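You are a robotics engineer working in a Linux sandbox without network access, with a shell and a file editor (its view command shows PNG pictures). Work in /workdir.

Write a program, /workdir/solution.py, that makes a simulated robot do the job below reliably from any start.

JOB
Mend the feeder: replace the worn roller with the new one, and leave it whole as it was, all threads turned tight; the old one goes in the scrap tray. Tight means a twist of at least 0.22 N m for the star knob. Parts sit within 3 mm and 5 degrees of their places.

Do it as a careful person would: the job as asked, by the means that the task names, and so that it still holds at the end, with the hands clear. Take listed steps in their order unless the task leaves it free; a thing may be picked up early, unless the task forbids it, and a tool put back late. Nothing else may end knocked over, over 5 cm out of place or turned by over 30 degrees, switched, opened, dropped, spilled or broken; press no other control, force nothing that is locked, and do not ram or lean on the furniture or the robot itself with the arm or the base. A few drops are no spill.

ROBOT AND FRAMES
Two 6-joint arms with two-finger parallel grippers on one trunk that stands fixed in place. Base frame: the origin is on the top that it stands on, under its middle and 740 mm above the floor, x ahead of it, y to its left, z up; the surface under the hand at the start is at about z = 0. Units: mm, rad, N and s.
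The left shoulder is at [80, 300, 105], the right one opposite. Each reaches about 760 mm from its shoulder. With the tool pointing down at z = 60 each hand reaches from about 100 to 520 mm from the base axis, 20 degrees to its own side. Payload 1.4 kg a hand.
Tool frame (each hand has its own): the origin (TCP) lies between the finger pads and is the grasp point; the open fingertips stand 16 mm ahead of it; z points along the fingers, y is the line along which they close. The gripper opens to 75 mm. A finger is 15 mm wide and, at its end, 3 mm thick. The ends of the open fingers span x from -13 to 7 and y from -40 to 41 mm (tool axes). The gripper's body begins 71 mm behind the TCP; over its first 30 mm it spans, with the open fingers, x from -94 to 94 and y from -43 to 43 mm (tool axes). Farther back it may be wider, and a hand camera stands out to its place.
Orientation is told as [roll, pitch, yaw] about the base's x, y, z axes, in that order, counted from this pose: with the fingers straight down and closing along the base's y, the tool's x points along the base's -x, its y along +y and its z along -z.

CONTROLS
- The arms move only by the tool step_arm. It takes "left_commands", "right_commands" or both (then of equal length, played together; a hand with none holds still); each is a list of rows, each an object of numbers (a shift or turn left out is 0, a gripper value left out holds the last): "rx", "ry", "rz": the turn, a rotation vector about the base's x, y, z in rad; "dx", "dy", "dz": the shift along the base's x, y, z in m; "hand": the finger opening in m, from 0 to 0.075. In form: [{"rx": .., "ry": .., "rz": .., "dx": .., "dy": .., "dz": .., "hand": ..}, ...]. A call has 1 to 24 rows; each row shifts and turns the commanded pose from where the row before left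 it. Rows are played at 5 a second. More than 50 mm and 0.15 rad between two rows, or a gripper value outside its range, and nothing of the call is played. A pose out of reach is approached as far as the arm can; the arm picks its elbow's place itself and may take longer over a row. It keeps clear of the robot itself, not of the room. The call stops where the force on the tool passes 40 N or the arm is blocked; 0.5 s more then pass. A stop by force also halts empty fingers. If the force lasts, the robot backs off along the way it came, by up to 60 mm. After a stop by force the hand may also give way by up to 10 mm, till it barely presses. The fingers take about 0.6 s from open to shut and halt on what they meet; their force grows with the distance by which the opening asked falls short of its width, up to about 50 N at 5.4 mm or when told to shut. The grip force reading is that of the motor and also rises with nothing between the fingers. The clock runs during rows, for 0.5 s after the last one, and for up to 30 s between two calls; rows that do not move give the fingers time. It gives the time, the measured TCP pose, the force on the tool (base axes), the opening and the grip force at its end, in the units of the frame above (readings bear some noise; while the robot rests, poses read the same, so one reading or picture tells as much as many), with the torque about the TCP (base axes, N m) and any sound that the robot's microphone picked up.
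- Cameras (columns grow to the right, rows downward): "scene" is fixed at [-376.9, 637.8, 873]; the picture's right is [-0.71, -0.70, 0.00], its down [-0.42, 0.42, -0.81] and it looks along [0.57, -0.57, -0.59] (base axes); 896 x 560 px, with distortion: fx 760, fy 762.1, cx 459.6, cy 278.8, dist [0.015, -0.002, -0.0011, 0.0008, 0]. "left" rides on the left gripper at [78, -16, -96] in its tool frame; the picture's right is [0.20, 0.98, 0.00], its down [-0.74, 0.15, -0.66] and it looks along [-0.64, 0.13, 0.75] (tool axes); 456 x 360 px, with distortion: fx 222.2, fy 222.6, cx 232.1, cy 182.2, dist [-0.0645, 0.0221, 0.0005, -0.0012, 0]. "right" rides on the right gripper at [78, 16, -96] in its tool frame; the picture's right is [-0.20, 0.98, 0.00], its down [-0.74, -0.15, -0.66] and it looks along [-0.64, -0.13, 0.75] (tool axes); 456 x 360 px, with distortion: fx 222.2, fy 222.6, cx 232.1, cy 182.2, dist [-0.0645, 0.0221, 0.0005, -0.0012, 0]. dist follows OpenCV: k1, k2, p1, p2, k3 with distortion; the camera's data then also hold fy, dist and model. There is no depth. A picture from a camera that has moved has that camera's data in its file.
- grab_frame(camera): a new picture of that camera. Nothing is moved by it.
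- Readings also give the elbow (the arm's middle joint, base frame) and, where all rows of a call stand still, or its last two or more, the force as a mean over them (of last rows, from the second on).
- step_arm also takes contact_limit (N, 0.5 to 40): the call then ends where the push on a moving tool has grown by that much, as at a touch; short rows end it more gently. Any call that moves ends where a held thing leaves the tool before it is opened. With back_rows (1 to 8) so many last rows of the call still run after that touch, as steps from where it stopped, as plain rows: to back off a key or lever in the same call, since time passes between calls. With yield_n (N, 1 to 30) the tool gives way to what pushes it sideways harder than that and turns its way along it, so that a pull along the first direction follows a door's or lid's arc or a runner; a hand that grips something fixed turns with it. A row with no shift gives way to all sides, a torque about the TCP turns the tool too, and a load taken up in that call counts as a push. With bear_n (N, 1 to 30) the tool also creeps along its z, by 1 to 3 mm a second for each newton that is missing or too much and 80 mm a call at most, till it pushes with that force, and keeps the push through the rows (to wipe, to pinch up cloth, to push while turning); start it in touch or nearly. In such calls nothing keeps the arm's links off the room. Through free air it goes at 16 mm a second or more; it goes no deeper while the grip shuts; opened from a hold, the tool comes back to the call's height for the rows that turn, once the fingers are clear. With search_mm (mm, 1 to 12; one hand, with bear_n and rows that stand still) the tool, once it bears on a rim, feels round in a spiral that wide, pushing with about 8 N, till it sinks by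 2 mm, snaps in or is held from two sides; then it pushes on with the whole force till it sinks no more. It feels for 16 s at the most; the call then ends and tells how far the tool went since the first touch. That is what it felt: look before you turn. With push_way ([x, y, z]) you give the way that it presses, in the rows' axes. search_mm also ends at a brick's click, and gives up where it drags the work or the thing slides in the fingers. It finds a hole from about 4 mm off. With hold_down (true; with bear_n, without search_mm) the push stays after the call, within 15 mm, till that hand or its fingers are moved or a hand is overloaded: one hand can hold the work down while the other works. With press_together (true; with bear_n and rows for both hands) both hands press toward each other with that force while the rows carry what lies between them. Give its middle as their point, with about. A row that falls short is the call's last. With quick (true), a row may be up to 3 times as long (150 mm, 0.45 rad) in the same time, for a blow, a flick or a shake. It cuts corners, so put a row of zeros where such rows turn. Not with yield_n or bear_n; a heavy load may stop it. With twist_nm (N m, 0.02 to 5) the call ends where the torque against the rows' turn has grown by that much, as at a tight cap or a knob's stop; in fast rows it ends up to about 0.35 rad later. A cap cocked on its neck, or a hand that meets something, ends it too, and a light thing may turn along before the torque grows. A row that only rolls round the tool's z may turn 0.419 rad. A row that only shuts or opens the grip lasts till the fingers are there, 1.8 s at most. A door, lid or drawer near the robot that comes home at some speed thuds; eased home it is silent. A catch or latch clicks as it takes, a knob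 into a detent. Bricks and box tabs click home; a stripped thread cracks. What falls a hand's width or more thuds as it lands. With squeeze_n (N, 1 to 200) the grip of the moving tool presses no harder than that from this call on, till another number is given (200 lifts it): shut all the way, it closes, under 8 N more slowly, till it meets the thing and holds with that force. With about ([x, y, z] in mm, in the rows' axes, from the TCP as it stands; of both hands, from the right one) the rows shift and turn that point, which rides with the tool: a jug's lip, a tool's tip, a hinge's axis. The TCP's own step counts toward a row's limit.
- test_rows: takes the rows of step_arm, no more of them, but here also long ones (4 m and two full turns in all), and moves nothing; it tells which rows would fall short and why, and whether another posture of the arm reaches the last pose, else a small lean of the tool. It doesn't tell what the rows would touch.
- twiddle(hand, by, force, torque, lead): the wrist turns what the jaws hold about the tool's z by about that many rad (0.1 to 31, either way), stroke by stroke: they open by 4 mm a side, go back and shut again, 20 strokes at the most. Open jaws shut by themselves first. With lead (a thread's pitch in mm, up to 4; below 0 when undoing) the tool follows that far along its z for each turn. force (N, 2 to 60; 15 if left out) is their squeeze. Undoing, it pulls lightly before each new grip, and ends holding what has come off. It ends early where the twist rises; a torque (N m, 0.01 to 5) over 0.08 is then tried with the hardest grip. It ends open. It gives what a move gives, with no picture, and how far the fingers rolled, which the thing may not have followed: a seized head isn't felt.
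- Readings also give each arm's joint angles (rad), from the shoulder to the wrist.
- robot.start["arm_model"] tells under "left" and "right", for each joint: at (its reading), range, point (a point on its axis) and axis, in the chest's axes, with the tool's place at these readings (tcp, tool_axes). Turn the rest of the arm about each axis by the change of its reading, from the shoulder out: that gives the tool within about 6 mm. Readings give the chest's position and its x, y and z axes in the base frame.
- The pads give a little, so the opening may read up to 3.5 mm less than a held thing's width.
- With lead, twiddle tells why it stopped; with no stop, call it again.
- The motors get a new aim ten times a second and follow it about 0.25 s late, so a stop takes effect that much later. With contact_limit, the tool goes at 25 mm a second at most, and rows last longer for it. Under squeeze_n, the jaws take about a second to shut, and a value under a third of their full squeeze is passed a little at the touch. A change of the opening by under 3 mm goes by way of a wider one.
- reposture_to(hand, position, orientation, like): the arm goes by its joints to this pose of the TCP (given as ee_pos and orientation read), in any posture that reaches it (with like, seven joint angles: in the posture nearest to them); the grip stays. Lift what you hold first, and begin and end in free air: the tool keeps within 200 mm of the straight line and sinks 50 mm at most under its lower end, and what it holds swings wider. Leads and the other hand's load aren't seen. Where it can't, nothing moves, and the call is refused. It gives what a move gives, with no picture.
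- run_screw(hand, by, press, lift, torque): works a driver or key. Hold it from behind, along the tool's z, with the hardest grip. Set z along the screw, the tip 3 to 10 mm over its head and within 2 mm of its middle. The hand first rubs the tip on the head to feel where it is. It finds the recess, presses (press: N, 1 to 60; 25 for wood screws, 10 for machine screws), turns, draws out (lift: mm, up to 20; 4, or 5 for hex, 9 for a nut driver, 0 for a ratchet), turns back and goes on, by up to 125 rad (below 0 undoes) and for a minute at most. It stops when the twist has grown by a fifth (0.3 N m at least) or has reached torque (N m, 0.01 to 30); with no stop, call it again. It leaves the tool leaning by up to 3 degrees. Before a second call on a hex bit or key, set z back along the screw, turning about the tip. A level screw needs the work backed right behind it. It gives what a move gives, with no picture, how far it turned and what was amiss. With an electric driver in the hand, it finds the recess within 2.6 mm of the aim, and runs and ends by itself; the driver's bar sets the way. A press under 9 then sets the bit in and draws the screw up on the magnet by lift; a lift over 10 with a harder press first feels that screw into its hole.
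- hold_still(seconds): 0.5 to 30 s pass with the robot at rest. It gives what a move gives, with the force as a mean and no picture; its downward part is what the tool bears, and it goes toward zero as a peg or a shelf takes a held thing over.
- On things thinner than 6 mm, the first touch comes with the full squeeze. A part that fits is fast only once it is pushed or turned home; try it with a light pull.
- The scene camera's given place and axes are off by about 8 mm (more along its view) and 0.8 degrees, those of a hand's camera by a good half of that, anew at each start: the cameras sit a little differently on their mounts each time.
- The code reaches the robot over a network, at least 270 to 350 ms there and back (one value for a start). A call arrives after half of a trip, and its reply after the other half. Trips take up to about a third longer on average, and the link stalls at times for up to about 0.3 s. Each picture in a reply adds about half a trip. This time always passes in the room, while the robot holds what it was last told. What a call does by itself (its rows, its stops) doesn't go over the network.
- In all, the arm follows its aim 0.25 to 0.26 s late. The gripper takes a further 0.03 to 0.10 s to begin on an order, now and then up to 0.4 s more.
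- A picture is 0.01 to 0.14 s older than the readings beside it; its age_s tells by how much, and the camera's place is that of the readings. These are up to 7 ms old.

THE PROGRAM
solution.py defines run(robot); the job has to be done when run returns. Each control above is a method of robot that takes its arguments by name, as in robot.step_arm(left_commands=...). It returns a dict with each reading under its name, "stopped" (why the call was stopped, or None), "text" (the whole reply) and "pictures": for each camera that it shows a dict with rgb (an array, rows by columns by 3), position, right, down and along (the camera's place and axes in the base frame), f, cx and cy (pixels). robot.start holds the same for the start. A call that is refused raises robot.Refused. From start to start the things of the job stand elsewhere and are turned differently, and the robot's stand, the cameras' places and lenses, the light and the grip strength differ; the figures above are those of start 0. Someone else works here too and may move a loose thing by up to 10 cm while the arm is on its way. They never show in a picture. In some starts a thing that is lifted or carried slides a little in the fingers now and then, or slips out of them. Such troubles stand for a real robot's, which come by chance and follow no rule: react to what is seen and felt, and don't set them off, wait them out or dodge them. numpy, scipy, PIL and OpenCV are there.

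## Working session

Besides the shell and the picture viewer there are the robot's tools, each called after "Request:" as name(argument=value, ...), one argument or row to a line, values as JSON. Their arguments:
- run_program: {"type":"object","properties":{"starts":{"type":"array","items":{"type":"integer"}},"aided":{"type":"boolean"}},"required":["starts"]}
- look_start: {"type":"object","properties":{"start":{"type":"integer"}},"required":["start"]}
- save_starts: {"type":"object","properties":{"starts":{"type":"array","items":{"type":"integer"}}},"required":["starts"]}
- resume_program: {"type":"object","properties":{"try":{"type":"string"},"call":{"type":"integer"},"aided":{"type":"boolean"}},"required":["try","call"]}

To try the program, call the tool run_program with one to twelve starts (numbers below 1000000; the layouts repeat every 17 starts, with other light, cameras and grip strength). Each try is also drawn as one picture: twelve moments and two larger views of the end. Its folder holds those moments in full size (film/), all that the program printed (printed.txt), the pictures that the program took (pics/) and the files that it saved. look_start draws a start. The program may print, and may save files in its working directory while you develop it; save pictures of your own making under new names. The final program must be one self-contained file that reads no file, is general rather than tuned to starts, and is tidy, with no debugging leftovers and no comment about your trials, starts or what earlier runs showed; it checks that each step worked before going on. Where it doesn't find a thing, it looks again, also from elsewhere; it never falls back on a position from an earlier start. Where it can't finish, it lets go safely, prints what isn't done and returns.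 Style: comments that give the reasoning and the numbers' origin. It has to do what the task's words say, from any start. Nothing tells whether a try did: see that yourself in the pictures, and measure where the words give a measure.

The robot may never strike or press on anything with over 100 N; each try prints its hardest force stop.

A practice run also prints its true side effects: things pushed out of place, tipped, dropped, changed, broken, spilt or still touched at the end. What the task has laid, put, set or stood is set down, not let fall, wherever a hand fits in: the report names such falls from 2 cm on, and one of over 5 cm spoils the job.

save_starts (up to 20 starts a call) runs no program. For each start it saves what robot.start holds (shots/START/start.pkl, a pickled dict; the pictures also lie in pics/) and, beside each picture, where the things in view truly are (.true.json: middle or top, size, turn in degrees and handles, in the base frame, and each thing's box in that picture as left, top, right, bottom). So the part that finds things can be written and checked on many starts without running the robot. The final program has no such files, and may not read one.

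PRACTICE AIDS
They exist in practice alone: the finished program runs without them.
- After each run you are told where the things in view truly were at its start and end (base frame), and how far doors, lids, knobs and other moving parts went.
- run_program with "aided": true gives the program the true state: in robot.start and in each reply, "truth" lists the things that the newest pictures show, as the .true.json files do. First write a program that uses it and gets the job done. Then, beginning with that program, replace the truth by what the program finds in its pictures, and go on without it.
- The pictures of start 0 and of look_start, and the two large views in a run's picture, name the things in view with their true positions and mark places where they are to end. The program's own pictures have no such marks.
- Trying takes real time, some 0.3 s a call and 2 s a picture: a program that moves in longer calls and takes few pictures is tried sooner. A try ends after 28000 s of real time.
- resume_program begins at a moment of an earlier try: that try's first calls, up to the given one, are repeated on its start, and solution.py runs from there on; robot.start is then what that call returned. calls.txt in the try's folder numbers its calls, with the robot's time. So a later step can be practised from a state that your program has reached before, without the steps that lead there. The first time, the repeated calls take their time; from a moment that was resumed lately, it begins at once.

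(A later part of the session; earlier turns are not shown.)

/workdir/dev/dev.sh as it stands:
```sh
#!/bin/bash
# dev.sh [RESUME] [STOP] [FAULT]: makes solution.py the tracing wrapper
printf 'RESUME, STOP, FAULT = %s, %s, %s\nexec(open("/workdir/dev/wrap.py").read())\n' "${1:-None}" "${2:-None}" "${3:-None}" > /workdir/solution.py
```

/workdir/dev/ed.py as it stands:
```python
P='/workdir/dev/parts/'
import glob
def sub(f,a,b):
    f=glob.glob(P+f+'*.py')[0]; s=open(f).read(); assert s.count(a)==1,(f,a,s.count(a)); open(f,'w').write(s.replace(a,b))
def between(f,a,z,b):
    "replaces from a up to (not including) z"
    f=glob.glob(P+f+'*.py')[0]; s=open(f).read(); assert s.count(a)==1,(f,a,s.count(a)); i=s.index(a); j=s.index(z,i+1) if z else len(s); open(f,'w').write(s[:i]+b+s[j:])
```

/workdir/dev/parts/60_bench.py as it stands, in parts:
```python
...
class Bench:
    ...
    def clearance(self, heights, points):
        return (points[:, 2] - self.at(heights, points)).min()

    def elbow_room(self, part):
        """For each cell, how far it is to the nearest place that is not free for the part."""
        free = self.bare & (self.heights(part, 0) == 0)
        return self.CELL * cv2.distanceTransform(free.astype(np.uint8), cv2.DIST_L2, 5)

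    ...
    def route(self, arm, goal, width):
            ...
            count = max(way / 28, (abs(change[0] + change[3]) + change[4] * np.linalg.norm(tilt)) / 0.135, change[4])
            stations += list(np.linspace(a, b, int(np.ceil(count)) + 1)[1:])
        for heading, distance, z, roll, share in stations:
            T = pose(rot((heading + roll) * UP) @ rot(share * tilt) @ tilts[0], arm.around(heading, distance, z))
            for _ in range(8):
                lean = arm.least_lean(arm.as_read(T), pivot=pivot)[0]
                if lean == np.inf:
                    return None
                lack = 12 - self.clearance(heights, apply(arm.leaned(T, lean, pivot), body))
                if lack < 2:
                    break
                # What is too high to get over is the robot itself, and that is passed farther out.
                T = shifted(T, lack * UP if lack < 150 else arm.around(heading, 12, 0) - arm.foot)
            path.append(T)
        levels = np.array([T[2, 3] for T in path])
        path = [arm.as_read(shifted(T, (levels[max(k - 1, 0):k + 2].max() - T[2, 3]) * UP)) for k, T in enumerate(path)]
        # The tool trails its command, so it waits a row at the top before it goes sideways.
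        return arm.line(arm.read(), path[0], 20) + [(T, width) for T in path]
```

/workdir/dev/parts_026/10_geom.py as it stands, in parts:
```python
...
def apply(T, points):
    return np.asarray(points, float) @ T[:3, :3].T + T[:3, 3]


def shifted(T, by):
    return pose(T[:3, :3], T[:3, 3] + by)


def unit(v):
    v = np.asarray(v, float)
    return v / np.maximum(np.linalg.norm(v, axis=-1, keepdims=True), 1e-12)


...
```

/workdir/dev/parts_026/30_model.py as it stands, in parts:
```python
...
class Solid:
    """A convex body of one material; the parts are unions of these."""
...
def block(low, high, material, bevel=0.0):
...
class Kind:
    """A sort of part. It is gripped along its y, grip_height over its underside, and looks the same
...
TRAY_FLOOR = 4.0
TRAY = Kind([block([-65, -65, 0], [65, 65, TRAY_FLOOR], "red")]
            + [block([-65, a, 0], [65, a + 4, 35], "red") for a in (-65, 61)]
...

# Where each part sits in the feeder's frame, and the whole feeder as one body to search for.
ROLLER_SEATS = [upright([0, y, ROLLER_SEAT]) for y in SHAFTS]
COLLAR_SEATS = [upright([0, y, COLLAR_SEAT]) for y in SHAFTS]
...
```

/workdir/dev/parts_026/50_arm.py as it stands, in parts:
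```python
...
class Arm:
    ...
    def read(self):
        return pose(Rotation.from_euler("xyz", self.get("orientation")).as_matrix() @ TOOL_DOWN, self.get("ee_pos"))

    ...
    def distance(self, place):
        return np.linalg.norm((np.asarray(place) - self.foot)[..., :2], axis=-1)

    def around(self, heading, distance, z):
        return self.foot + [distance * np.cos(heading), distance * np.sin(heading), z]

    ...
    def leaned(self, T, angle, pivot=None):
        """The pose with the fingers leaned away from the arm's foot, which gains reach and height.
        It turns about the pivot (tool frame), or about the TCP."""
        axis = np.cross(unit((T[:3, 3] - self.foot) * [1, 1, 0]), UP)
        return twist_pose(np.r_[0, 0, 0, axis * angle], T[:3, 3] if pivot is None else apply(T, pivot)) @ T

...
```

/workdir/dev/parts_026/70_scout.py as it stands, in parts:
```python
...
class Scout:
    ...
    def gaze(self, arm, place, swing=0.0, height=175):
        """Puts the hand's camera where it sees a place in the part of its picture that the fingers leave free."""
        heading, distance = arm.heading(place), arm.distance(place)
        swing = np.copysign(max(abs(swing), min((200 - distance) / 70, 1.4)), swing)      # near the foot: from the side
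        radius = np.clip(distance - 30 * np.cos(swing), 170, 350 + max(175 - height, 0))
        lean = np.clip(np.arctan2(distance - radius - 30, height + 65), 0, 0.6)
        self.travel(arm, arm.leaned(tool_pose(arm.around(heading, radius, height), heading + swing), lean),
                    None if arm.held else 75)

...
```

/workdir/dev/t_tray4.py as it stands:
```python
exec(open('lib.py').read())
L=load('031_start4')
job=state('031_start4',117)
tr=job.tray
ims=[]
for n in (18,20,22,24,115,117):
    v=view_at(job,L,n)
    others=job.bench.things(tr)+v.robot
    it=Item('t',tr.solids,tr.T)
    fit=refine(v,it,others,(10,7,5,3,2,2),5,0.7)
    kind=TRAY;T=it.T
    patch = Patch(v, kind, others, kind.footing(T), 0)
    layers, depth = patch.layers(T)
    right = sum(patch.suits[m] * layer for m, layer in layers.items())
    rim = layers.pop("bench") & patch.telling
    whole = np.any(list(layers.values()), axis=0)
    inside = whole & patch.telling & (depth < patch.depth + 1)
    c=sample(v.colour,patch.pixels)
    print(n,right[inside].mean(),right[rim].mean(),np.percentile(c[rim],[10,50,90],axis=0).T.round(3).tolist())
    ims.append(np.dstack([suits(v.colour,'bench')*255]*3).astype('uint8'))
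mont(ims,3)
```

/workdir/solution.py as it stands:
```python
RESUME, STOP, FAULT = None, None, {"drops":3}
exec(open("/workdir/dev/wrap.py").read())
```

```bash
cd /workdir/dev; python3 - <<'E'
exec(open('/workdir/dev/ed.py').read())
between('30','TRAY = Kind(','\n# Where each part sits','''TRAY_WALL = np.array([[x * (half - short), half - inward, z] for half, z in ((61, 0), (64, 35))
                      for short, inward in ((6, 0), (3, 3)) for x in (-1, 1)])
TRAY = Kind([block([-58, -58, 0], [58, 58, TRAY_FLOOR], "red")]
            + [Solid(TRAY_WALL @ rot(k * np.pi / 2 * UP), "red") for k in range(4)], np.pi / 2)
''')
sub('60','''                lack = 12 - self.clearance(heights, apply(arm.leaned(T, lean, pivot), body))
                if lack < 2:
                    break
                # What is too high to get over is the robot itself, and that is passed farther out.
                T = shifted(T, lack * UP if lack < 150 else arm.around(heading, 12, 0) - arm.foot)
            path.append(T)
''','''                points = apply(arm.leaned(T, lean, pivot), body)
                lack = 12 - self.clearance(heights, points)
                if lack < 2:
                    break
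                # What is too high to get over is the robot itself, and that is passed at more of a distance.
                T = shifted(T, lack * UP if lack < 150 else 12 * unit((T[:3, 3] - self.nearest_pillar(points)) * [1, 1, 0]))
            path.append(T)
''')
sub('60','''    def elbow_room(self, part):''','''    def nearest_pillar(self, points):
        return min(self.pillars, key=lambda pillar: np.linalg.norm((points - pillar)[:, :2], axis=1).min())

    def elbow_room(self, part):''')
sub('70','''        heading, distance = arm.heading(place), arm.distance(place)
''','''        side, distance = np.sign(arm.foot[1]), arm.distance(place)
        heading = side * np.clip(side * arm.heading(place), -1.4, 2.4)      # the hand cannot pass between foot and post
''')
E
cat t_find2.py; cat t_tray.py | head -30; sed -n 1,330p mock.py
```

```text
import os
os.environ['OMP_NUM_THREADS']=os.environ['OPENBLAS_NUM_THREADS']='1'
exec(open('/workdir/dev/lib.py').read())
cv2.setNumThreads(1)
class R:
    class Refused(Exception): pass
for s in map(int,sys.argv[1:]):
    r=R(); r.start=pickle.load(open(f'/workdir/shots/{s}/start.pkl','rb')); job=Job(r); v=job.first_views['scene']; lay=LAY[s%17]
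    t=time.time(); T=job.spot_feeder(v,(0,-30,30)); out=[]
    if T is None: print(s,'no feeder',v.T[:3,3]); continue
    out.append(f'feeder {(T[:3,3]-[*lay[0],0]).round()} yaw {np.degrees(yaw_of(T)):.1f} {time.time()-t:.1f}s')
    job.feeder_in_scene=T[:3,3]; job.bench.set_feeder(upright([*lay[0],0],0)); job.trued(v); job.bench.parts+=[job.new,job.tray]
    for p,tr in ((job.new,lay[1]),(job.tray,lay[2])):
        t=time.time(); ok=job.locate(p,[v],SURE)
        if not ok: ok2=job.locate(p,[v],LIKELY)
        out.append(f"{p.name} {'sure' if ok else 'likely' if ok2 else 'none'} "+(f"{(p.middle()[:2]-tr).round()} tilt {np.degrees(tilt_of(p.T)):.0f}" if p.T is not None else '')+f' {time.time()-t:.1f}s')
    print(s,' | '.join(out),flush=True)
exec(open('/workdir/dev/xlib2.py').read())
import json
ims=[]
for s in (0,1,5,12):
    st=pickle.load(open(f'shots/{s}/start.pkl','rb')); t=json.load(open(f'shots/{s}/pics/000_scene.true.json'))['things']
    b=[x for x in t if x['name']=='scrap tray' and 'box' in x][0]['box']; im=st['pictures']['scene']['rgb']; cx,cy=(b[0]+b[2])//2,(b[1]+b[3])//2
    ims.append(cv2.resize(im[cy-50:cy+50,cx-60:cx+60],None,fx=4,fy=4,interpolation=cv2.INTER_CUBIC))
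    v=mkview(st['pictures']['scene']); c=v.colour[cy-12:cy+12,cx-20:cx+20].reshape(-1,3); print(s,np.percentile(c,[5,50,95],axis=0).T.round(2).tolist())
for r in ('004_start0','004_start13','004_start5','004_start7'):
    for e in pickle.load(open(f'runs/{r}/log.pkl','rb')):
        try: v=mkview(e['pic'],e['cam'])
        except KeyError: continue
        m=(v.colour[...,1]>0.4)
        if m.sum()>9000 and len(ims)<8: ims.append(e['pic']['rgb']); print(r,m.sum(),np.percentile(v.colour[m],[5,50,95],axis=0).T.round(2).tolist())
mont(ims,4)
# usage: mock.py layout seed [troubles: m(ove) s(lide) d(rop)] [pitch deg]
import os
os.environ['OMP_NUM_THREADS']=os.environ['OPENBLAS_NUM_THREADS']='1'
exec(open('/workdir/dev/lib.py').read())
cv2.setNumThreads(1)
COL=dict(bench=0,green=-.35,blue=-.5,red=-.4,black=-1.4,alu=.2,steel=-.3,white=.3,worn=-.5,brass=-.3)
def rgb_of(m):
    a,b=np.array(MATERIALS[m][2:4])+[0.2,-0.26]; g=4.95+COL[m]-(a+b)/3
    return np.exp([g+a,g,g+b])-8
def mockfingers(T,w,mir):
    it=[Item('hand',[block([-85,-60,-95],[10,60,-66],'black')],T)]
    for s in (-1,1): it.append(Item('hand',MF[(s,mir)],T@pose(None,[0,s*w/2,0])))
    return it
MF={}
for mir in (0,1):
  for s in (-1,1):
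    L=FINGER_LINES[-s if mir else s]*[1,-1 if mir else 1,1]
    MF[(s,mir)]=[Solid([L[1],L[2],L[3],L[4],[6,0,-12.5],[-32,s*1.2,-12.5]],'black'),Solid([L[0],L[1],[6,0,-12.5],[-32,s*1.2,-12.5],L[5],[6,s*2,-60],[-59,s*20,-50]],'black')]
class Obj(Item):
    def __init__(s,name,kind,T): super().__init__(name,kind.solids,T); s.kind=kind; s.turns=None; s.on=None
class MArm: pass
class Mock:
    class Refused(Exception): pass
    def __init__(s,lay,seed,tr='',pitch=None):
        s.rng=rng=np.random.default_rng(seed*100+lay); s.st=st=pickle.load(open(f'/workdir/shots/{lay}/start.pkl','rb')); s.t=0; s.calls=0; s.pics=0; s.tr=tr; s.said=set(); s.mock_time=0
        f,n,t=LAY[lay]; s.F=F=upright([*f,0]); s.frame=Item('frame',FRAME,F)
        s.objs=[Obj('worn' if i==1 else 'roller',WORN if i==1 else ROLLER,F@q) for i,q in enumerate(ROLLER_SEATS)]+[Obj('collar%d'%i,COLLAR,F@q) for i,q in enumerate(COLLAR_SEATS)]+[Obj('bar',BAR,F@BAR_SEATS[0])]+[Obj('knob%d'%i,KNOB,F@q@upright([0,0,0],rng.uniform(0,1))) for i,q in enumerate(KNOB_SEATS)]
        for o in s.objs:
            o.on=o.T[:2,3].copy()
            if o.kind is KNOB: o.turns=-0.04
        s.objs+=[Obj('new',ROLLER,upright([*n,0])),Obj('tray',TRAY,upright([*t,0],rng.uniform(0,6)))]
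        d=rng.uniform(72,170); s.leaf=Item('leaflet',[Solid([[x,y,z] for y in(-210,210) for x,z in((d,0),(d+140,265),(d+190,0))],'white')],F)
        s.feet=Item('feet',[rod(45,0,90,'black',(60,y),sides=12) for y in(-300,300)]+[rod(45,0,45,'steel',(0,0),sides=12)],np.eye(4))
        s.arms={}
        class L: reading=st
        for h in('left','right'):
            a=MArm(); m=Arm(L,h); a.m=m; a.h=h
            e=rng.normal(size=len(m.SPREAD))*np.array([.003,.03,.03,.05,2,2,1,.01,.01]+[.6]*3+[.003]*3+[.004]*3+[0]*6)
            if pitch is not None: e[1]=np.radians(pitch)
            m.errors=e; a.cmd=m.read(); a.q=m.joints(); a.qf=a.q.copy(); a.read=m.read(); a.true=m.as_true(a.read,a.q); a.w=a.wc=75.; a.held=None; a.force=np.zeros(3); a.mz=0
            a.mount=twist_pose(np.r_[rng.normal(size=3)*2.5,rng.normal(size=3)*.003],m.mount[:3,3])@m.mount; s.arms[h]=a
        g=View(st['pictures']['scene']).given; s.scene=twist_pose(np.r_[rng.normal(size=3)*5,rng.normal(size=3)*.008],g[:3,3])@g
        s.rays={c:unit(View(p).rays(cells(View(p),1)[0])).astype(np.float32) for c,p in st['pictures'].items()}
        s.start=s.reading(); s.start['arm_model']=st['arm_model']; s.start['chest position']=st['chest position']; s.start['pictures']={c:s.picture(c) for c in s.rays}
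        s.move_left=2*tr.count('m'); s.drop_at=int(os.environ.get('DROP',rng.integers(1,11))) if 'd' in tr else -1; s.lifts=0
    def say(s,*a):
        k=' '.join(map(str,a[:3]))
        if k not in s.said: s.said.add(k); print('   MOCK t=%.0f'%s.t,*a)
    def picture(s,c):
        t0=time.time(); p=dict(s.st['pictures'][c]); items=[s.frame,s.leaf,s.feet]+s.objs
        if c=='scene': T=s.scene
        else:
            a=s.arms[c]; T=a.true@a.mount; g=a.read@a.m.mount; p.update(position=g[:3,3],right=g[:3,0],down=g[:3,1],along=g[:3,2])
        for a in s.arms.values(): items=items+mockfingers(a.true,a.w,a.h=='right')
        v=View(p); v.T=T; H,W=v.height,v.width; rays=(s.rays[c]@T[:3,:3].T.astype(np.float32)).reshape(H,W,3); o=T[:3,3]
        depth=np.where(rays[...,2]<-.05,-o[2]/np.minimum(rays[...,2],-.05),1e5); im=np.where((depth<2500)[...,None],rgb_of('bench'),rgb_of('steel')).astype(np.float32)
        for it in items:
            lo=apply(inv(it.T),o); M=inv(T)@it.T
            for so in it.solids:
                L=apply(M,so.points)
                if L[:,2].max()<5: continue
                if L[:,2].min()<5: x0,y0,x1,y1=0,0,W,H
                else:
                    px=L[:,:2]/L[:,2:]*v.K[0,0]+v.K[:2,2]; m=3+0.09*np.abs(px-v.K[:2,2]).max()*(c!='scene')+(c=='scene')*3; x0,y0=np.clip(px.min(0)-m,0,[W,H]).astype(int); x1,y1=np.clip(px.max(0)+m+1,0,[W,H]).astype(int)
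                if x1<=x0 or y1<=y0: continue
                d=so.hit(lo,rays[y0:y1,x0:x1].reshape(-1,3)@it.T[:3,:3]).reshape(y1-y0,x1-x0); m=d<depth[y0:y1,x0:x1]
                depth[y0:y1,x0:x1][m]=d[m]; im[y0:y1,x0:x1][m]=rgb_of(so.material)
        im=cv2.GaussianBlur(im,(0,0),0.7); im+=s.rng.standard_normal(im.shape,dtype=np.float32)*1.5; p['rgb']=np.clip(im,0,255).astype(np.uint8); s.pics+=1; s.mock_time+=time.time()-t0
        return p
    def grab_frame(s,camera): s.t+=0.55; s.calls+=1; return dict(stopped=None,text='',pictures={camera:s.picture(camera)})
    def reading(s,stopped=None,text=''):
        r=dict(t=round(s.t,1),stopped=stopped,text=text)
        for h,a in s.arms.items():
            q=np.zeros(7); q[a.m.chain.used]=a.q
            r.update({h+'_ee_pos':a.read[:3,3].round(1),h+'_orientation':Rotation.from_matrix(a.read[:3,:3]@TOOL_DOWN).as_euler('xyz').round(3),h+'_width':round(a.w,1),h+'_finger_force':min(50,9*max(a.w-a.wc,0)),h+'_joint angles':q.round(3),h+'_contact_force':a.force,h+'_ft_torque':[0,0,a.mz+0.07+s.rng.normal()*.03]})
        return r
    def support(s,o,T):
        "lowest allowed underside height for o at T, and its axis if guided"
        if tilt_of(T)<0.2 and o.kind is not TRAY:
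            pins=STUDS if o.kind is KNOB else (0,) if o.kind is BAR else SHAFTS
            for y in pins:
                c=apply(s.F,[0,y,0])[:2]; e=np.linalg.norm(T[:2,3]-c)+(115*abs(wrap(yaw_of(T)-yaw_of(s.F)-np.pi/2,np.pi)) if o.kind is BAR else 0)
                if e<12 or o.on is not None and np.allclose(o.on,c):
                    top=108 if o.kind in(KNOB,BAR) else 95.5
                    if (o.on is not None or e<1.5 and tilt_of(T)<.05):
                        z=105 if o.kind is KNOB else 83 if o.kind is BAR else max([22]+[p.T[2,3]+p.kind.size[2]-.4*(p.kind is not COLLAR) for p in s.objs if p is not o and p.kind in(ROLLER,WORN,COLLAR) and p.on is not None and np.allclose(p.on,c) and p.T[2,3]<T[2,3]+8])
                        return z,c,top
                    return top,None,top
        tr=s.objs[-1]; z=4 if np.abs(apply(inv(tr.T),T[:3,3])[:2]).max()<65 else 0
        l=apply(inv(s.F),apply(T,o.kind.middle))
        if abs(l[0])<50 and abs(l[1])<145: z=16.3
        return z+T[2,3]-apply(T,o.kind.skin)[:,2].min(),None,0
    def selfhit(s,a,T,q):
        P=apply(T,a.m.skin(a.w)); J=a.m.chain.forward(q)[1]
        def seg(u,v): d=v-u; t=np.clip((P-u)@d/(d@d),0,1); return np.linalg.norm(P-u-t[:,None]*d,axis=1).min()
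        return seg(J[1],J[2])<48 or min(seg(np.array([60,y,0.]),np.array([60,y,105.])) for y in(-300,300))<66 or seg(np.zeros(3),105*UP)<62
    def test_rows(s,left_commands=None,right_commands=None):
        a=s.arms['left' if left_commands else 'right']; T=a.cmd; s.t+=.35; s.calls+=1; s.tests=getattr(s,'tests',0)+1; rows=left_commands or right_commands
        for r in rows: T=pose(rot([r[x] for x in('rx','ry','rz')])@T[:3,:3],T[:3,3]+[1000*r[x] for x in('dx','dy','dz')])
        q=a.m.chain.solve(T)
        return dict(stopped=None,text='left hand would fall short: row %d (row)'%len(rows) if a.m.chain.room(q)<0 or s.selfhit(a,T,q) else 'every row is in reach')
    def settle(s,a):
        m=a.m; q=m.chain.solve(a.cmd,a.q); s.why=''
        if m.chain.room(q)<0: return False
        if a.cmd is not a.read and s.selfhit(a,a.cmd,q): s.why=" would meet the robot's body"; return False
        a.qf=np.clip(a.qf,q-m.PLAY*1.1,q+m.PLAY*1.1); free=m.chain.forward(a.qf)[0]; T=m.as_true(free,a.qf); T0=T.copy(); o=a.held; a.mz=0
        if o is not None:
            P=T@a.rel
            if o.turns is not None:
                d=wrap(yaw_of(P)-yaw_of(o.T)); nt=o.turns+d/2/np.pi; back=0
                if nt<0 and d<=2e-3: a.mz=-nt*360*0.022
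                o.turns=nt; a.on_turn=d; o.T=upright([*o.on,97+1.25*max(nt,0)+0.4*(nt>1)],yaw_of(P)); T=shifted(T,o.T[:3,3]-P[:3,3])
                if nt>6.03: o.turns=None; o.free_yaw=0
                if a.mz>0.9: s.say('overtight',o.name,a.mz)
            else:
                z,c,top=s.support(o,P)
                if P[2,3]<z: T=shifted(T,(z-P[2,3])*UP)
                zz=max(z,P[2,3])
                if c is not None and zz<top: o.on=c; T=shifted(T,np.r_[c-P[:2,3],0]*max(0,1-0.5/max(np.linalg.norm(c-P[:2,3]),1e-6)))
                else: o.on=None
                d=wrap(yaw_of(T@a.rel)-yaw_of(o.T)); o.T=T@a.rel
                if o.kind is KNOB and o.on is not None and zz<=105.05 and d<0:
                    o.free_yaw=getattr(o,'free_yaw',0)+d
                    if o.free_yaw<-.4: o.turns=6.0; o.free_yaw=0
        low=apply(T,np.vstack([MF[(k,a.h=='right')][0].points+[0,k*a.w/2,0] for k in(-1,1)]))[:,2].min()
        if low<0: T=shifted(T,-low*UP); s.say('tips','on','bench',round(low,1))
        if o is not None and o.turns is None: o.T=T@a.rel
        a.true=T; a.force=(T-T0)[:3,3]*.8; a.read=shifted(free,(T-T0)[:3,3]); a.q=m.chain.solve(a.read,a.qf)
        if a.q is None: a.q=a.qf
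        return True
    def collide(s,a):
        pts=[('hand',apply(a.true,a.m.skin(a.w)))]
        if a.held is not None and a.held.on is None: pts.append((a.held.name,apply(a.held.T,a.held.kind.skin)))
        if pts[0][1][:,2].min()<-3: s.say('COLLISION','hand','bench',pts[0][1][:,2].min().round(1))
        for nm,P in pts:
            lo,hi=P.min(0),P.max(0)
            for it in [s.frame,s.leaf,s.feet]+s.objs:
                if it is a.held: continue
                L=None
                for so in it.solids:
                    c=apply(it.T,so.middle)
                    if np.linalg.norm(np.maximum(np.maximum(lo-c,c-hi),0))>so.radius: continue
                    if L is None: L=apply(inv(it.T),P)
                    n=L[np.linalg.norm(L-so.middle,axis=1)<so.radius]
                    if len(n) and (pen:=-(n@so.planes[:,:3].T+so.planes[:,3]).max(1).min())>2.2: s.say('COLLISION',nm,it.name,round(pen,1),a.true[:3,3])
    def fingers(s,a):
        if a.held is not None and a.wc>a.w+1:
            o=a.held; a.held=None; s.release(o)
        if a.held is None:
            if a.wc<a.w:
                for o in s.objs:
                    L=apply(inv(a.true)@o.T,o.kind.skin); c=apply(inv(a.true)@o.T,o.kind.middle)
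                    if o.kind is BAR and abs(x:=apply(inv(o.T)@a.true,GRIP_POINT)[0])<130: c=apply(inv(a.true)@o.T,[x,0,7])
                    if abs(c[0])<14 and abs(c[1])<12 and -12<c[2]<28 and np.ptp(L[:,1])>a.wc:
                        w=np.ptp(L[:,1]); 
                        if o.kind is KNOB and tilt_of(o.T)<.2:
                            d=wrap(yaw_of(a.true)-yaw_of(o.T),np.pi/3)
                            if abs(d)<.2:
                                o.T=o.T@upright([0,0,0],d); w=32.6
                                if o.turns is not None: o.turns+=d/2/np.pi
                        if o.kind is BAR: o.T=o.T@upright([0,0,0],wrap(yaw_of(a.true)-yaw_of(o.T),np.pi)); w=32
                        if np.hypot(c[0],c[1])>3.5 and tilt_of(o.T)<.2 and tilt_of(a.true@pose(TOOL_DOWN))<.1: s.say('grip off',o.name,c)
                        a.held=o; a.rel=shifted(inv(a.true)@o.T,[0,-c[1],0]); a.w=w-.4; a.z0=a.true[2,3]; a.counted=False; return
            a.w=max(a.wc,0)
    def release(s,o,drop=False):
        if o.turns is not None: return
        T=o.T; t=tilt_of(T)
        if o.on is None:
            rests=o.kind.rests+([r@twist_pose(np.r_[0,0,0,np.pi,0,0],o.kind.middle) for r in o.kind.rests[:1]] if o.kind is not KNOB else [])
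            r=min(rests,key=lambda r:abs(tilt_of(r)-t)); c=apply(T,o.kind.middle); low=apply(T,o.kind.skin)[:,2].min()
            yaw=yaw_of(T) if tilt_of(r)<.1 else np.arctan2(T[1,2],T[0,2])+np.pi/2
            if drop:
                r=o.kind.rests[s.rng.integers(len(o.kind.rests))]; yaw+=s.rng.normal()*(.2 if o.kind is BAR else 2)
                for k in range(999):
                    c2=c+np.r_[s.rng.normal(size=2)*(30+k),0]; P=apply(upright(c2*[1,1,0],yaw)@r,o.kind.skin); l=apply(inv(s.F),P)
                    free=all(np.linalg.norm((P-p.T[:3,3])[:,:2],axis=1).min()>p.kind.size[0]*.7+5 for p in s.objs if p is not o and p.on is None) and np.linalg.norm(P[:,None,:2]-[[60,300],[60,-300],[0,0]],axis=2).min()>70
                    if not((l[:,0]>-55)&(abs(l[:,1])<150)).any() and l[:,0].max()<40 and free: break
                    if o.kind is not BAR and abs(l[:,0].mean())<42 and abs(l[:,1].mean())<125 and all(np.linalg.norm(l[:,:2].mean(0)-[0,y])>rr+o.kind.size[0]*.6 for y,rr in((-115,11),(115,11),(-60,25),(0,25),(60,25))): break
                c=c2
            elif low>8: s.say('FALL',o.name,low)
            if o.kind is not KNOB and tilt_of(r)>3: r=o.kind.rests[0]
            T=upright(c*[1,1,0],yaw)@r
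        else: T=upright(T[:3,3],yaw_of(T))
        o.T=shifted(T,(s.support(o,T)[0]-T[2,3])*UP)
    def trouble(s,a):
        o=a.held
        if o is not None and o.turns is None and (o.on is None or o.kind is not KNOB) and a.true[2,3]>a.z0+12:
            if not a.counted: a.counted=True; s.lifts+=1
            if s.lifts==s.drop_at and s.rng.random()<(.15 if o.on is None else .06): a.held=None; a.w=a.wc; s.drop_at=-1; s.release(o,True); print('   MOCK drop',o.name,o.T[:3,3],np.degrees(tilt_of(o.T))); return True
            if 's' in s.tr and o.on is None and s.rng.random()<.012:
                tw=np.r_[s.rng.normal()*2,0,abs(s.rng.normal())*2,0,s.rng.normal()*.06,0]; a.rel=twist_pose(tw,GRIP_POINT)@a.rel; print('   MOCK slide',o.name,tw)
        if os.environ.get('BAR') and s.objs[6].on is None and s.objs[6] is not a.held and a.true[2,3]>100 and not hasattr(s,'bar_set'): x,y,w=map(float,os.environ['BAR'].split(',')); s.objs[6].T=upright([x,y,0],np.radians(w)); s.bar_set=1
        if s.move_left and s.t>60:
            for o in s.objs:
                if o.on is None and all(b.held is not o for b in s.arms.values()) and 90<np.linalg.norm((a.true-o.T)[:2,3])<130 and s.rng.random()<.02 and not(o.name in('tray','worn') and s.objs[1].on is None and s.objs[1] is not a.held):
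                    for k in range(99):
                        d=np.r_[s.rng.uniform(-70,70,2),0]; P=apply(o.T,o.kind.skin)+d; l=apply(inv(s.F),P)
                        if not((l[:,0]>-70)&(abs(l[:,1])<165)).any() and l[:,0].max()<40 and all(np.linalg.norm((P[:,None]-apply(p.T,p.kind.skin)[::7])[...,:2],axis=2).min()>25 for p in s.objs if p is not o and p.on is None) and np.linalg.norm(P[:,None,:2]-[[60,300],[60,-300],[0,0]],axis=2).min()>55 and P[:,0].min()>-60 and not(a.held is not None and a.held.kind is BAR): o.T=shifted(o.T,d); s.move_left-=1; print('   MOCK moved',o.name,d); return
    def step_arm(s,left_commands=None,right_commands=None,quick=False,contact_limit=None,twist_nm=None,squeeze_n=None):
        t0=time.time(); s.calls+=1; s.t+=.85; a=s.arms['left' if left_commands else 'right']; rows=left_commands or right_commands; k=3 if quick else 1; stop=None; text=''
        assert 1<=len(rows)<=24
        f0=np.linalg.norm(a.force); m0=a.mz
        for r in rows:
            d=np.array([r.get(x,0) for x in('dx','dy','dz')])*1000; w=np.array([r.get(x,0) for x in('rx','ry','rz')])
            assert np.linalg.norm(d)<=50*k and np.linalg.norm(w)<=.15*k and 0<=r.get('hand',0)<=.075
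            s.t+=max(.2,np.linalg.norm(d)/25 if contact_limit else 0)+(.4 if len(rows)==1 and 'hand' in r else 0)
            if 'hand' in r: a.wc=r['hand']*1000; s.fingers(a)
            a.cmd=pose(rot(w)@a.cmd[:3,:3],a.cmd[:3,3]+d)
            if not s.settle(a): text='out of reach'+s.why; s.say('OUT','of','reach'+s.why,a.cmd[:3,3])
            s.collide(a)
            if s.trouble(a): stop='thing left'
            f=np.linalg.norm(a.force)
            if f>40 or contact_limit and f-f0>contact_limit: stop='force'; print('   MOCK force stop',a.force,a.true[:3,3])
            if twist_nm and a.mz-m0>twist_nm: stop='twist'; a.cmd=pose(rot((a.mz/0.022/57.3)*UP)@a.read[:3,:3],a.read[:3,3]); s.settle(a); break
            if stop or text: a.cmd=a.read; s.settle(a); break
        s.mock_time+=time.time()-t0
        return s.reading(stop,text)
    def verdict(s):
        o={p.name:p for p in s.objs}; bad=[]
        for n,seat in (('new',ROLLER_SEATS[1]),('collar1',COLLAR_SEATS[1]),('bar',BAR_SEATS[0]),('knob0',KNOB_SEATS[0]),('knob1',KNOB_SEATS[1])):
            if np.linalg.norm((o[n].T-s.F@seat)[:3,3])>2: bad.append(n)
        if o['bar'].T[:3,0]@(s.F@BAR_SEATS[0])[:3,0]<0: bad.append('bar turned')
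        if np.abs(apply(inv(o['tray'].T),o['worn'].T[:3,3])[:2]).max()>45: bad.append('worn')
        tq=[round(float(-(o[k].turns or 0)*360*.022),2) for k in('knob0','knob1')]
        return ('FAIL',bad) if bad or min(tq)<.22 else 'OK',tq
if __name__=='__main__':
    A=sys.argv; m=Mock(int(A[1]),int(A[2]),A[3] if len(A)>3 else '',float(A[4]) if len(A)>4 else None); t=time.time()
    if os.environ.get('V'): exec(open('/workdir/dev/spy.py').read())
    _p=print
    def print(*a):
        if not(a and a[0]=='done:') or os.environ.get('V'): _p('%.0f'%m.t,*a,flush=True)
    run(m); _p('RESULT',A[1:],m.verdict(),'tests',getattr(m,'tests',0),'sim %.0f calls %d pics %d cpu %.0f (mock %.0f)'%(m.t,m.calls,m.pics,time.time()-t-m.mock_time,m.mock_time))
```

```bash
cd /workdir/dev; python3 - <<'E'
exec(open('/workdir/dev/ed.py').read())
sub('60','''* [1, 1, 0]))
            path.append(T)
''','''* [1, 1, 0]))
            if lack >= 150:
                return None
            path.append(T)
''')
E
(python3 t_find2.py $(seq 0 16) > /tmp/f1.txt 2>&1 &) ; python3 t_find2.py $(seq 1000 1016) > /tmp/f2.txt 2>&1; sleep 3; cat /tmp/f1.txt /tmp/f2.txt; python3 t_tray4.py; cat many2.sh
```

```text
0 feeder [-10.   4.  21.] yaw 0.7 1.1s | new roller sure [-7.  1.] tilt 0 0.8s | scrap tray sure [ 5. -2.] tilt 0 0.2s
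1 feeder [ 3. -7.  2.] yaw -0.2 1.7s | new roller sure [2. 2.] tilt 0 1.4s | scrap tray sure [1. 0.] tilt 0 0.3s
2 feeder [-21.   9.   2.] yaw 1.1 1.4s | new roller sure [-5. -2.] tilt 0 1.7s | scrap tray sure [ 4. -4.] tilt 0 0.2s
3 feeder [ 15. -14.  10.] yaw -0.9 6.4s | new roller sure [2. 0.] tilt 0 0.9s | scrap tray sure [-3.  1.] tilt 0 0.2s
4 feeder [15.  3. 12.] yaw -0.3 1.1s | new roller sure [ 0. -1.] tilt 0 1.6s | scrap tray sure [-4. -3.] tilt 0 0.2s
5 feeder [ 7.  3. -6.] yaw -0.0 4.4s | new roller sure [-0. -1.] tilt 0 1.0s | scrap tray sure [-1.  4.] tilt 0 0.3s
6 feeder [-4.  9.  8.] yaw 0.1 1.4s | new roller sure [ 1. -1.] tilt 0 0.5s | scrap tray none  0.2s
7 feeder [32.  3. -6.] yaw -1.0 2.3s | new roller sure [-0.  1.] tilt 0 1.7s | scrap tray sure [-1.  2.] tilt 0 0.2s
8 feeder [-17.   3.  -6.] yaw -0.5 1.5s | new roller sure [ 3. -1.] tilt 0 1.0s | scrap tray sure [-7.  7.] tilt 0 0.2s
9 feeder [ 9. 18.  2.] yaw 0.6 1.4s | new roller sure [-1. -2.] tilt 0 1.1s | scrap tray sure [1. 5.] tilt 0 0.3s
10 feeder [-3. -3. -4.] yaw -0.2 2.3s | new roller sure [ 4. -3.] tilt 0 0.5s | scrap tray sure [-4. 12.] tilt 0 0.2s
11 feeder [10. -6. -8.] yaw -0.7 1.0s | new roller sure [3. 1.] tilt 0 0.8s | scrap tray sure [-3. -1.] tilt 0 0.2s
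12 feeder [0. 4. 4.] yaw 0.1 1.4s | new roller sure [-3. -3.] tilt 0 1.3s | scrap tray sure [3. 2.] tilt 0 0.2s
13 feeder [-5. 11.  8.] yaw 0.2 1.7s | new roller sure [ 0. -2.] tilt 0 0.5s | scrap tray sure [ 0. -4.] tilt 0 0.2s
1000 feeder [ 22. -17.  12.] yaw 0.1 2.1s | new roller sure [-1. -2.] tilt 0 1.0s | scrap tray sure [1. 4.] tilt 0 0.2s
1001 feeder [-15.  12.   6.] yaw -0.1 2.6s | new roller sure [1. 1.] tilt 0 0.9s | scrap tray none  0.2s
1002 feeder [-13.  -4. -11.] yaw 0.3 2.1s | new roller sure [-3. -4.] tilt 0 1.1s | scrap tray sure [6. 3.] tilt 0 0.2s
1003 feeder [  6. -19.  -7.] yaw 0.0 1.1s | new roller sure [-4.  1.] tilt 0 0.7s | scrap tray sure [ 3. -3.] tilt 0 0.2s
1004 feeder [ 5. -0. 14.] yaw 0.1 2.6s | new roller sure [0. 0.] tilt 0 0.6s | scrap tray sure [-1. -1.] tilt 0 0.2s
1005 feeder [ 0.  1. -0.] yaw 0.0 1.2s | new roller sure [ 1. -0.] tilt 0 0.8s | scrap tray none  0.2s
1006 feeder [ 4. -7.  3.] yaw -0.2 1.6s | new roller sure [-1.  4.] tilt 0 1.1s | scrap tray none  0.2s
1007 feeder [ 6. -1. -7.] yaw -0.5 0.8s | new roller sure [2. 1.] tilt 0 0.7s | scrap tray sure [-1. -1.] tilt 0 0.2s
1008 feeder [ 3. -5.  9.] yaw -0.4 1.3s | new roller sure [2. 3.] tilt 0 1.0s | scrap tray sure [-0. -1.] tilt 0 0.3s
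1009 feeder [ 10. -15.  22.] yaw -0.9 0.8s | new roller sure [4. 0.] tilt 0 1.0s | scrap tray sure [-5. -0.] tilt 0 0.2s
1010 feeder [1. 9. 6.] yaw 0.4 2.0s | new roller sure [ 0. -1.] tilt 0 0.5s | scrap tray sure [ 2. -4.] tilt 0 0.2s
1011 feeder [-4. 28.  2.] yaw 0.6 1.6s | new roller sure [ 0. -2.] tilt 0 0.8s | scrap tray sure [-1.  4.] tilt 0 0.3s
1012 feeder [8. 2. 5.] yaw 0.1 1.3s | new roller sure [-1.  0.] tilt 0 0.9s | scrap tray sure [-3.  5.] tilt 0 0.3s
1013 feeder [8. 5. 3.] yaw 1.1 2.6s | new roller sure [-5.  0.] tilt 0 0.5s | scrap tray sure [ 4. -4.] tilt 0 0.3s
1014 feeder [-21.  10.  -1.] yaw 0.9 1.3s | new roller sure [-4. -0.] tilt 0 1.0s | scrap tray sure [ 4. -1.] tilt 0 0.2s
1015 feeder [12. -3.  1.] yaw 0.5 2.4s | new roller sure [-2.  0.] tilt 0 0.7s | scrap tray none  0.1s
1016 feeder [-18.   5.   7.] yaw 0.3 0.8s | new roller sure [ 2. -1.] tilt 0 1.2s | scrap tray sure [ 1. -2.] tilt 0 0.3s
18 0.89370304 0.98910946 [[-0.563, -0.143, 0.07], [-0.013, 0.001, 0.016], [-0.006, 0.01, 0.038]]
20 0.89370996 0.9980862 [[-0.503, -0.157, -0.026], [-0.007, 0.003, 0.012], [-0.001, 0.017, 0.038]]
22 0.87939626 0.9870662 [[-0.48, -0.132, 0.053], [-0.013, 0.001, 0.012], [-0.005, 0.009, 0.037]]
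24 0.899075 0.9970869 [[-0.471, -0.154, -0.026], [-0.007, 0.003, 0.011], [-0.001, 0.016, 0.035]]
115 0.83043253 0.99815464 [[-0.492, -0.07, 0.06], [-0.008, 0.002, 0.012], [-0.009, 0.006, 0.023]]
117 0.89170456 0.97958606 [[-0.703, -0.031, 0.169], [-0.018, 0.001, 0.03], [-0.013, 0.014, 0.035]]
#!/bin/bash
# many2.sh tag "layouts" seed troubles pitch : one core, logs in /tmp/mk/tag_N.txt
for l in $2; do V=1 nice -n 15 python3 /workdir/dev/mock.py $l $3 ${4:-n} $5 > /tmp/mk/$1_$l.txt 2>&1; done
```

```bash
cd /workdir/dev; mkdir -p /tmp/mk; (nohup sh -c "./many2.sh e '0 1 2 3 4 5 6 7 8 9 10 11 12 13 14 15 16' 11 msd" >/dev/null 2>&1 &); ./dev.sh None None '{"drops":3}'
```

```text
(no output)
```

Request:
run_program(
  starts=[102,105,111,107],
  aided=true,
)

```text
start 102: the program ran to its end; ended at 993 s after 415 calls; force stops 0; side effects: none; picture: runs/032_start102/film.png
truly, at the start (base frame, mm): rubber roller middle [370.0, 10.0, 43.0], turned -90.0 degrees; brass collar middle [370.0, 10.0, 73.0], turned -90.0 degrees; new roller middle [387.0, 272.0, 21.0], turned 31.0 degrees; brass collar middle [370.0, -50.0, 73.0], turned -90.0 degrees; rubber roller middle [370.0, -110.0, 43.0], turned -90.0 degrees; brass collar middle [370.0, -110.0, 73.0], turned -90.0 degrees; bridge bar middle [370.0, -50.0, 90.0], turned -90.0 degrees; star knob middle [370.0, 65.0, 110.0], turned -90.0 degrees; star knob middle [370.0, -165.0, 110.0], turned -90.0 degrees; worn roller middle [370.0, -50.0, 43.0], turned -90.0 degrees; scrap tray top [395.0, -341.0, 4.0], turned -115.0 degrees; scrap tray middle [395.0, -341.0, 18.0], turned -115.0 degrees; leaflet middle [655.0, -90.0, 133.0], turned -72.0 degrees; edge band roll middle [700.0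, -550.0, 11.0], turned -65.0 degrees
truly, at the end (base frame, mm): rubber roller middle [370.0, 10.0, 43.0], turned -90.0 degrees; brass collar middle [370.0, 10.0, 73.0], turned -90.0 degrees; new roller middle [370.0, -50.0, 43.0], turned -41.0 degrees; brass collar middle [370.0, -50.0, 73.0], turned -34.0 degrees; rubber roller middle [370.0, -110.0, 43.0], turned -90.0 degrees; brass collar middle [370.0, -110.0, 73.0], turned -90.0 degrees; bridge bar middle [370.0, -51.0, 90.0], turned -90.0 degrees; star knob middle [370.0, 65.0, 110.0], turned 23.0 degrees; star knob middle [370.0, -165.0, 110.0], turned 82.0 degrees; worn roller middle [394.0, -341.0, 25.0], turned 147.0 degrees; scrap tray top [395.0, -341.0, 4.0], turned -115.0 degrees; scrap tray middle [395.0, -341.0, 18.0], turned -115.0 degrees
181 #65 done: take off the left knob
283 #90 INJECTED drop of right knob at [321.0, -162.7, 135.8]
286 #92 the right knob slipped out of the fingers
418 #159 done: take off the right knob
444 #176 done: take off the bar
459 #185 INJECTED drop of collar at [363.0, -52.9, 123.5]
462 #187 the collar slipped out of the fingers
504 #212 done: take off the collar
527 #223 INJECTED drop of worn roller at [412.9, -175.0, 150.0]
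530 #225 the worn roller slipped out of the fingers
618 #272 done: put the worn roller in the scrap tray
654 #290 done: put on the new roller
692 #308 done: put on the collar
720 #329 done: put on the bar
842 #367 done: put on the right knob
984 #413 done: put on the left knob
993 #415 END real 1549 cpu 75

start 105: the program ran to its end; ended at 833 s after 357 calls; force stops 0; side effects: none; picture: runs/032_start105/film.png
truly, at the start (base frame, mm): rubber roller middle [270.0, 360.0, 43.0], turned -90.0 degrees; brass collar middle [270.0, 360.0, 73.0], turned -90.0 degrees; new roller middle [126.0, 509.0, 21.0], turned -179.0 degrees; brass collar middle [270.0, 300.0, 73.0], turned -90.0 degrees; rubber roller middle [270.0, 240.0, 43.0], turned -90.0 degrees; brass collar middle [270.0, 240.0, 73.0], turned -90.0 degrees; bridge bar middle [270.0, 300.0, 90.0], turned -90.0 degrees; star knob middle [270.0, 415.0, 110.0], turned -90.0 degrees; star knob middle [270.0, 185.0, 110.0], turned -90.0 degrees; worn roller middle [270.0, 300.0, 43.0], turned -90.0 degrees; scrap tray top [193.0, 38.0, 4.0], turned -117.0 degrees; leaflet middle [456.0, 237.0, 133.0], turned -95.0 degrees; edge band roll middle [600.0, -200.0, 11.0], turned -65.0 degrees; scrap tray middle [193.0, 38.0, 18.0], turned -117.0 degrees
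truly, at the end (base frame, mm): rubber roller middle [270.0, 360.0, 43.0], turned -90.0 degrees; brass collar middle [270.0, 360.0, 73.0], turned -90.0 degrees; new roller middle [270.0, 300.0, 43.0], turned 33.0 degrees; brass collar middle [270.0, 300.0, 73.0], turned 128.0 degrees; rubber roller middle [270.0, 240.0, 43.0], turned -90.0 degrees; brass collar middle [270.0, 240.0, 73.0], turned -90.0 degrees; bridge bar middle [271.0, 300.0, 90.0], turned -90.0 degrees; star knob middle [270.0, 415.0, 110.0], turned -35.0 degrees; star knob middle [270.0, 185.0, 110.0], turned -32.0 degrees; worn roller middle [190.0, 41.0, 25.0], turned -74.0 degrees; scrap tray top [193.0, 38.0, 4.0], turned -117.0 degrees; leaflet middle [442.0, 216.0, 133.0], turned -92.0 degrees
135 #48 done: take off the left knob
245 #81 done: take off the right knob
274 #97 done: take off the bar
292 #108 INJECTED drop of collar at [291.9, 262.4, 125.9]
295 #110 the collar slipped out of the fingers
334 #135 done: take off the collar
363 #152 done: put the worn roller in the scrap tray
385 #165 INJECTED drop of new roller at [172.2, 490.2, 91.3]
388 #167 the new roller slipped out of the fingers
433 #193 done: put on the new roller
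451 #205 INJECTED drop of collar at [319.5, 502.9, 53.9]
453 #207 the collar slipped out of the fingers
482 #221 the collar was not where it had been
557 #262 done: put on the collar
597 #284 done: put on the bar
714 #320 done: put on the right knob
829 #356 done: put on the left knob
833 #357 END real 1355 cpu 49

start 111: the program ran to its end; ended at 259 s after 84 calls; force stops 0; side effects: none; picture: runs/032_start111/film.png
truly, at the start (base frame, mm): rubber roller middle [320.0, 360.0, 43.0], turned -90.0 degrees; brass collar middle [320.0, 360.0, 73.0], turned -90.0 degrees; new roller middle [134.0, 441.0, 21.0], turned 156.0 degrees; brass collar middle [320.0, 300.0, 73.0], turned -90.0 degrees; rubber roller middle [320.0, 240.0, 43.0], turned -90.0 degrees; brass collar middle [320.0, 240.0, 73.0], turned -90.0 degrees; bridge bar middle [320.0, 300.0, 90.0], turned -90.0 degrees; star knob middle [320.0, 415.0, 110.0], turned -90.0 degrees; star knob middle [320.0, 185.0, 110.0], turned -90.0 degrees; worn roller middle [320.0, 300.0, 43.0], turned -90.0 degrees; leaflet middle [620.0, 294.0, 133.0], turned -93.0 degrees; edge band roll middle [650.0, -200.0, 11.0], turned -65.0 degrees; scrap tray middle [155.0, 48.0, 18.0], turned -67.0 degrees
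truly, at the end (base frame, mm): rubber roller middle [320.0, 360.0, 43.0], turned -90.0 degrees; brass collar middle [320.0, 360.0, 73.0], turned -90.0 degrees; new roller middle [134.0, 441.0, 21.0], turned 156.0 degrees; brass collar middle [320.0, 300.0, 73.0], turned -90.0 degrees; rubber roller middle [320.0, 240.0, 43.0], turned -90.0 degrees; brass collar middle [320.0, 240.0, 73.0], turned -90.0 degrees; bridge bar middle [320.0, 300.0, 90.0], turned -90.0 degrees; star knob middle [245.0, 478.0, 13.0], turned 134.0 degrees; star knob middle [320.0, 185.0, 110.0], turned -90.0 degrees; worn roller middle [320.0, 300.0, 43.0], turned -90.0 degrees
125 #39 INJECTED drop of left knob at [311.8, 456.8, 130.5]
128 #41 the left knob slipped out of the fingers
160 #55 the left knob was not where it had been
183 #62 the left knob was not where it had been
205 #69 the left knob was not where it had been
229 #76 the left knob was not where it had been
251 #83 the left knob was not where it had been
251 #83 giving up, as the left knob was not where it had been; not done: take off the left knob, take off the right knob, take off the bar, take off the collar, put the worn roller in the scrap tray, put on the new roller, put on the collar, put on the bar, put on the right knob, put on the left knob
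259 #84 END real 403 cpu 45

start 107: the program ran to its end; ended at 304 s after 99 calls; force stops 0; side effects: none; picture: runs/032_start107/film.png
truly, at the start (base frame, mm): rubber roller middle [370.0, 110.0, 43.0], turned -90.0 degrees; brass collar middle [370.0, 110.0, 73.0], turned -90.0 degrees; new roller middle [357.0, 286.0, 21.0], turned -131.0 degrees; brass collar middle [370.0, 50.0, 73.0], turned -90.0 degrees; rubber roller middle [370.0, -10.0, 43.0], turned -90.0 degrees; brass collar middle [370.0, -10.0, 73.0], turned -90.0 degrees; bridge bar middle [370.0, 50.0, 90.0], turned -90.0 degrees; star knob middle [370.0, 165.0, 110.0], turned -90.0 degrees; star knob middle [370.0, -65.0, 110.0], turned -90.0 degrees; worn roller middle [370.0, 50.0, 43.0], turned -90.0 degrees; scrap tray top [206.0, -167.0, 4.0], turned -107.0 degrees; scrap tray middle [206.0, -167.0, 18.0], turned -107.0 degrees; leaflet middle [604.0, 96.0, 133.0], turned -82.0 degrees; edge band roll middle [700.0, -450.0, 11.0], turned -65.0 degrees
truly, at the end (base frame, mm): rubber roller middle [370.0, 110.0, 43.0], turned -90.0 degrees; brass collar middle [370.0, 110.0, 73.0], turned -90.0 degrees; new roller middle [357.0, 286.0, 21.0], turned -131.0 degrees; brass collar middle [370.0, 50.0, 73.0], turned -90.0 degrees; rubber roller middle [370.0, -10.0, 43.0], turned -90.0 degrees; brass collar middle [370.0, -10.0, 73.0], turned -90.0 degrees; bridge bar middle [370.0, 50.0, 90.0], turned -90.0 degrees; star knob middle [333.0, 163.0, 29.0], turned -47.0 degrees; star knob middle [370.0, -65.0, 110.0], turned -90.0 degrees; worn roller middle [370.0, 50.0, 43.0], turned -90.0 degrees; scrap tray top [206.0, -167.0, 4.0], turned -107.0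 degrees; scrap tray middle [206.0, -167.0, 18.0], turned -107.0 degrees
132 #43 INJECTED drop of left knob at [332.9, 162.0, 128.5]
134 #45 the left knob slipped out of the fingers
178 #62 the left knob was not where it had been
207 #71 the left knob was not where it had been
237 #80 the left knob was not where it had been
266 #89 the left knob was not where it had been
293 #98 the left knob was not where it had been
293 #98 giving up, as the left knob was not where it had been; not done: take off the left knob, take off the right knob, take off the bar, take off the collar, put the worn roller in the scrap tray, put on the new roller, put on the collar, put on the bar, put on the right knob, put on the left knob
303 #99 END real 485 cpu 74
```

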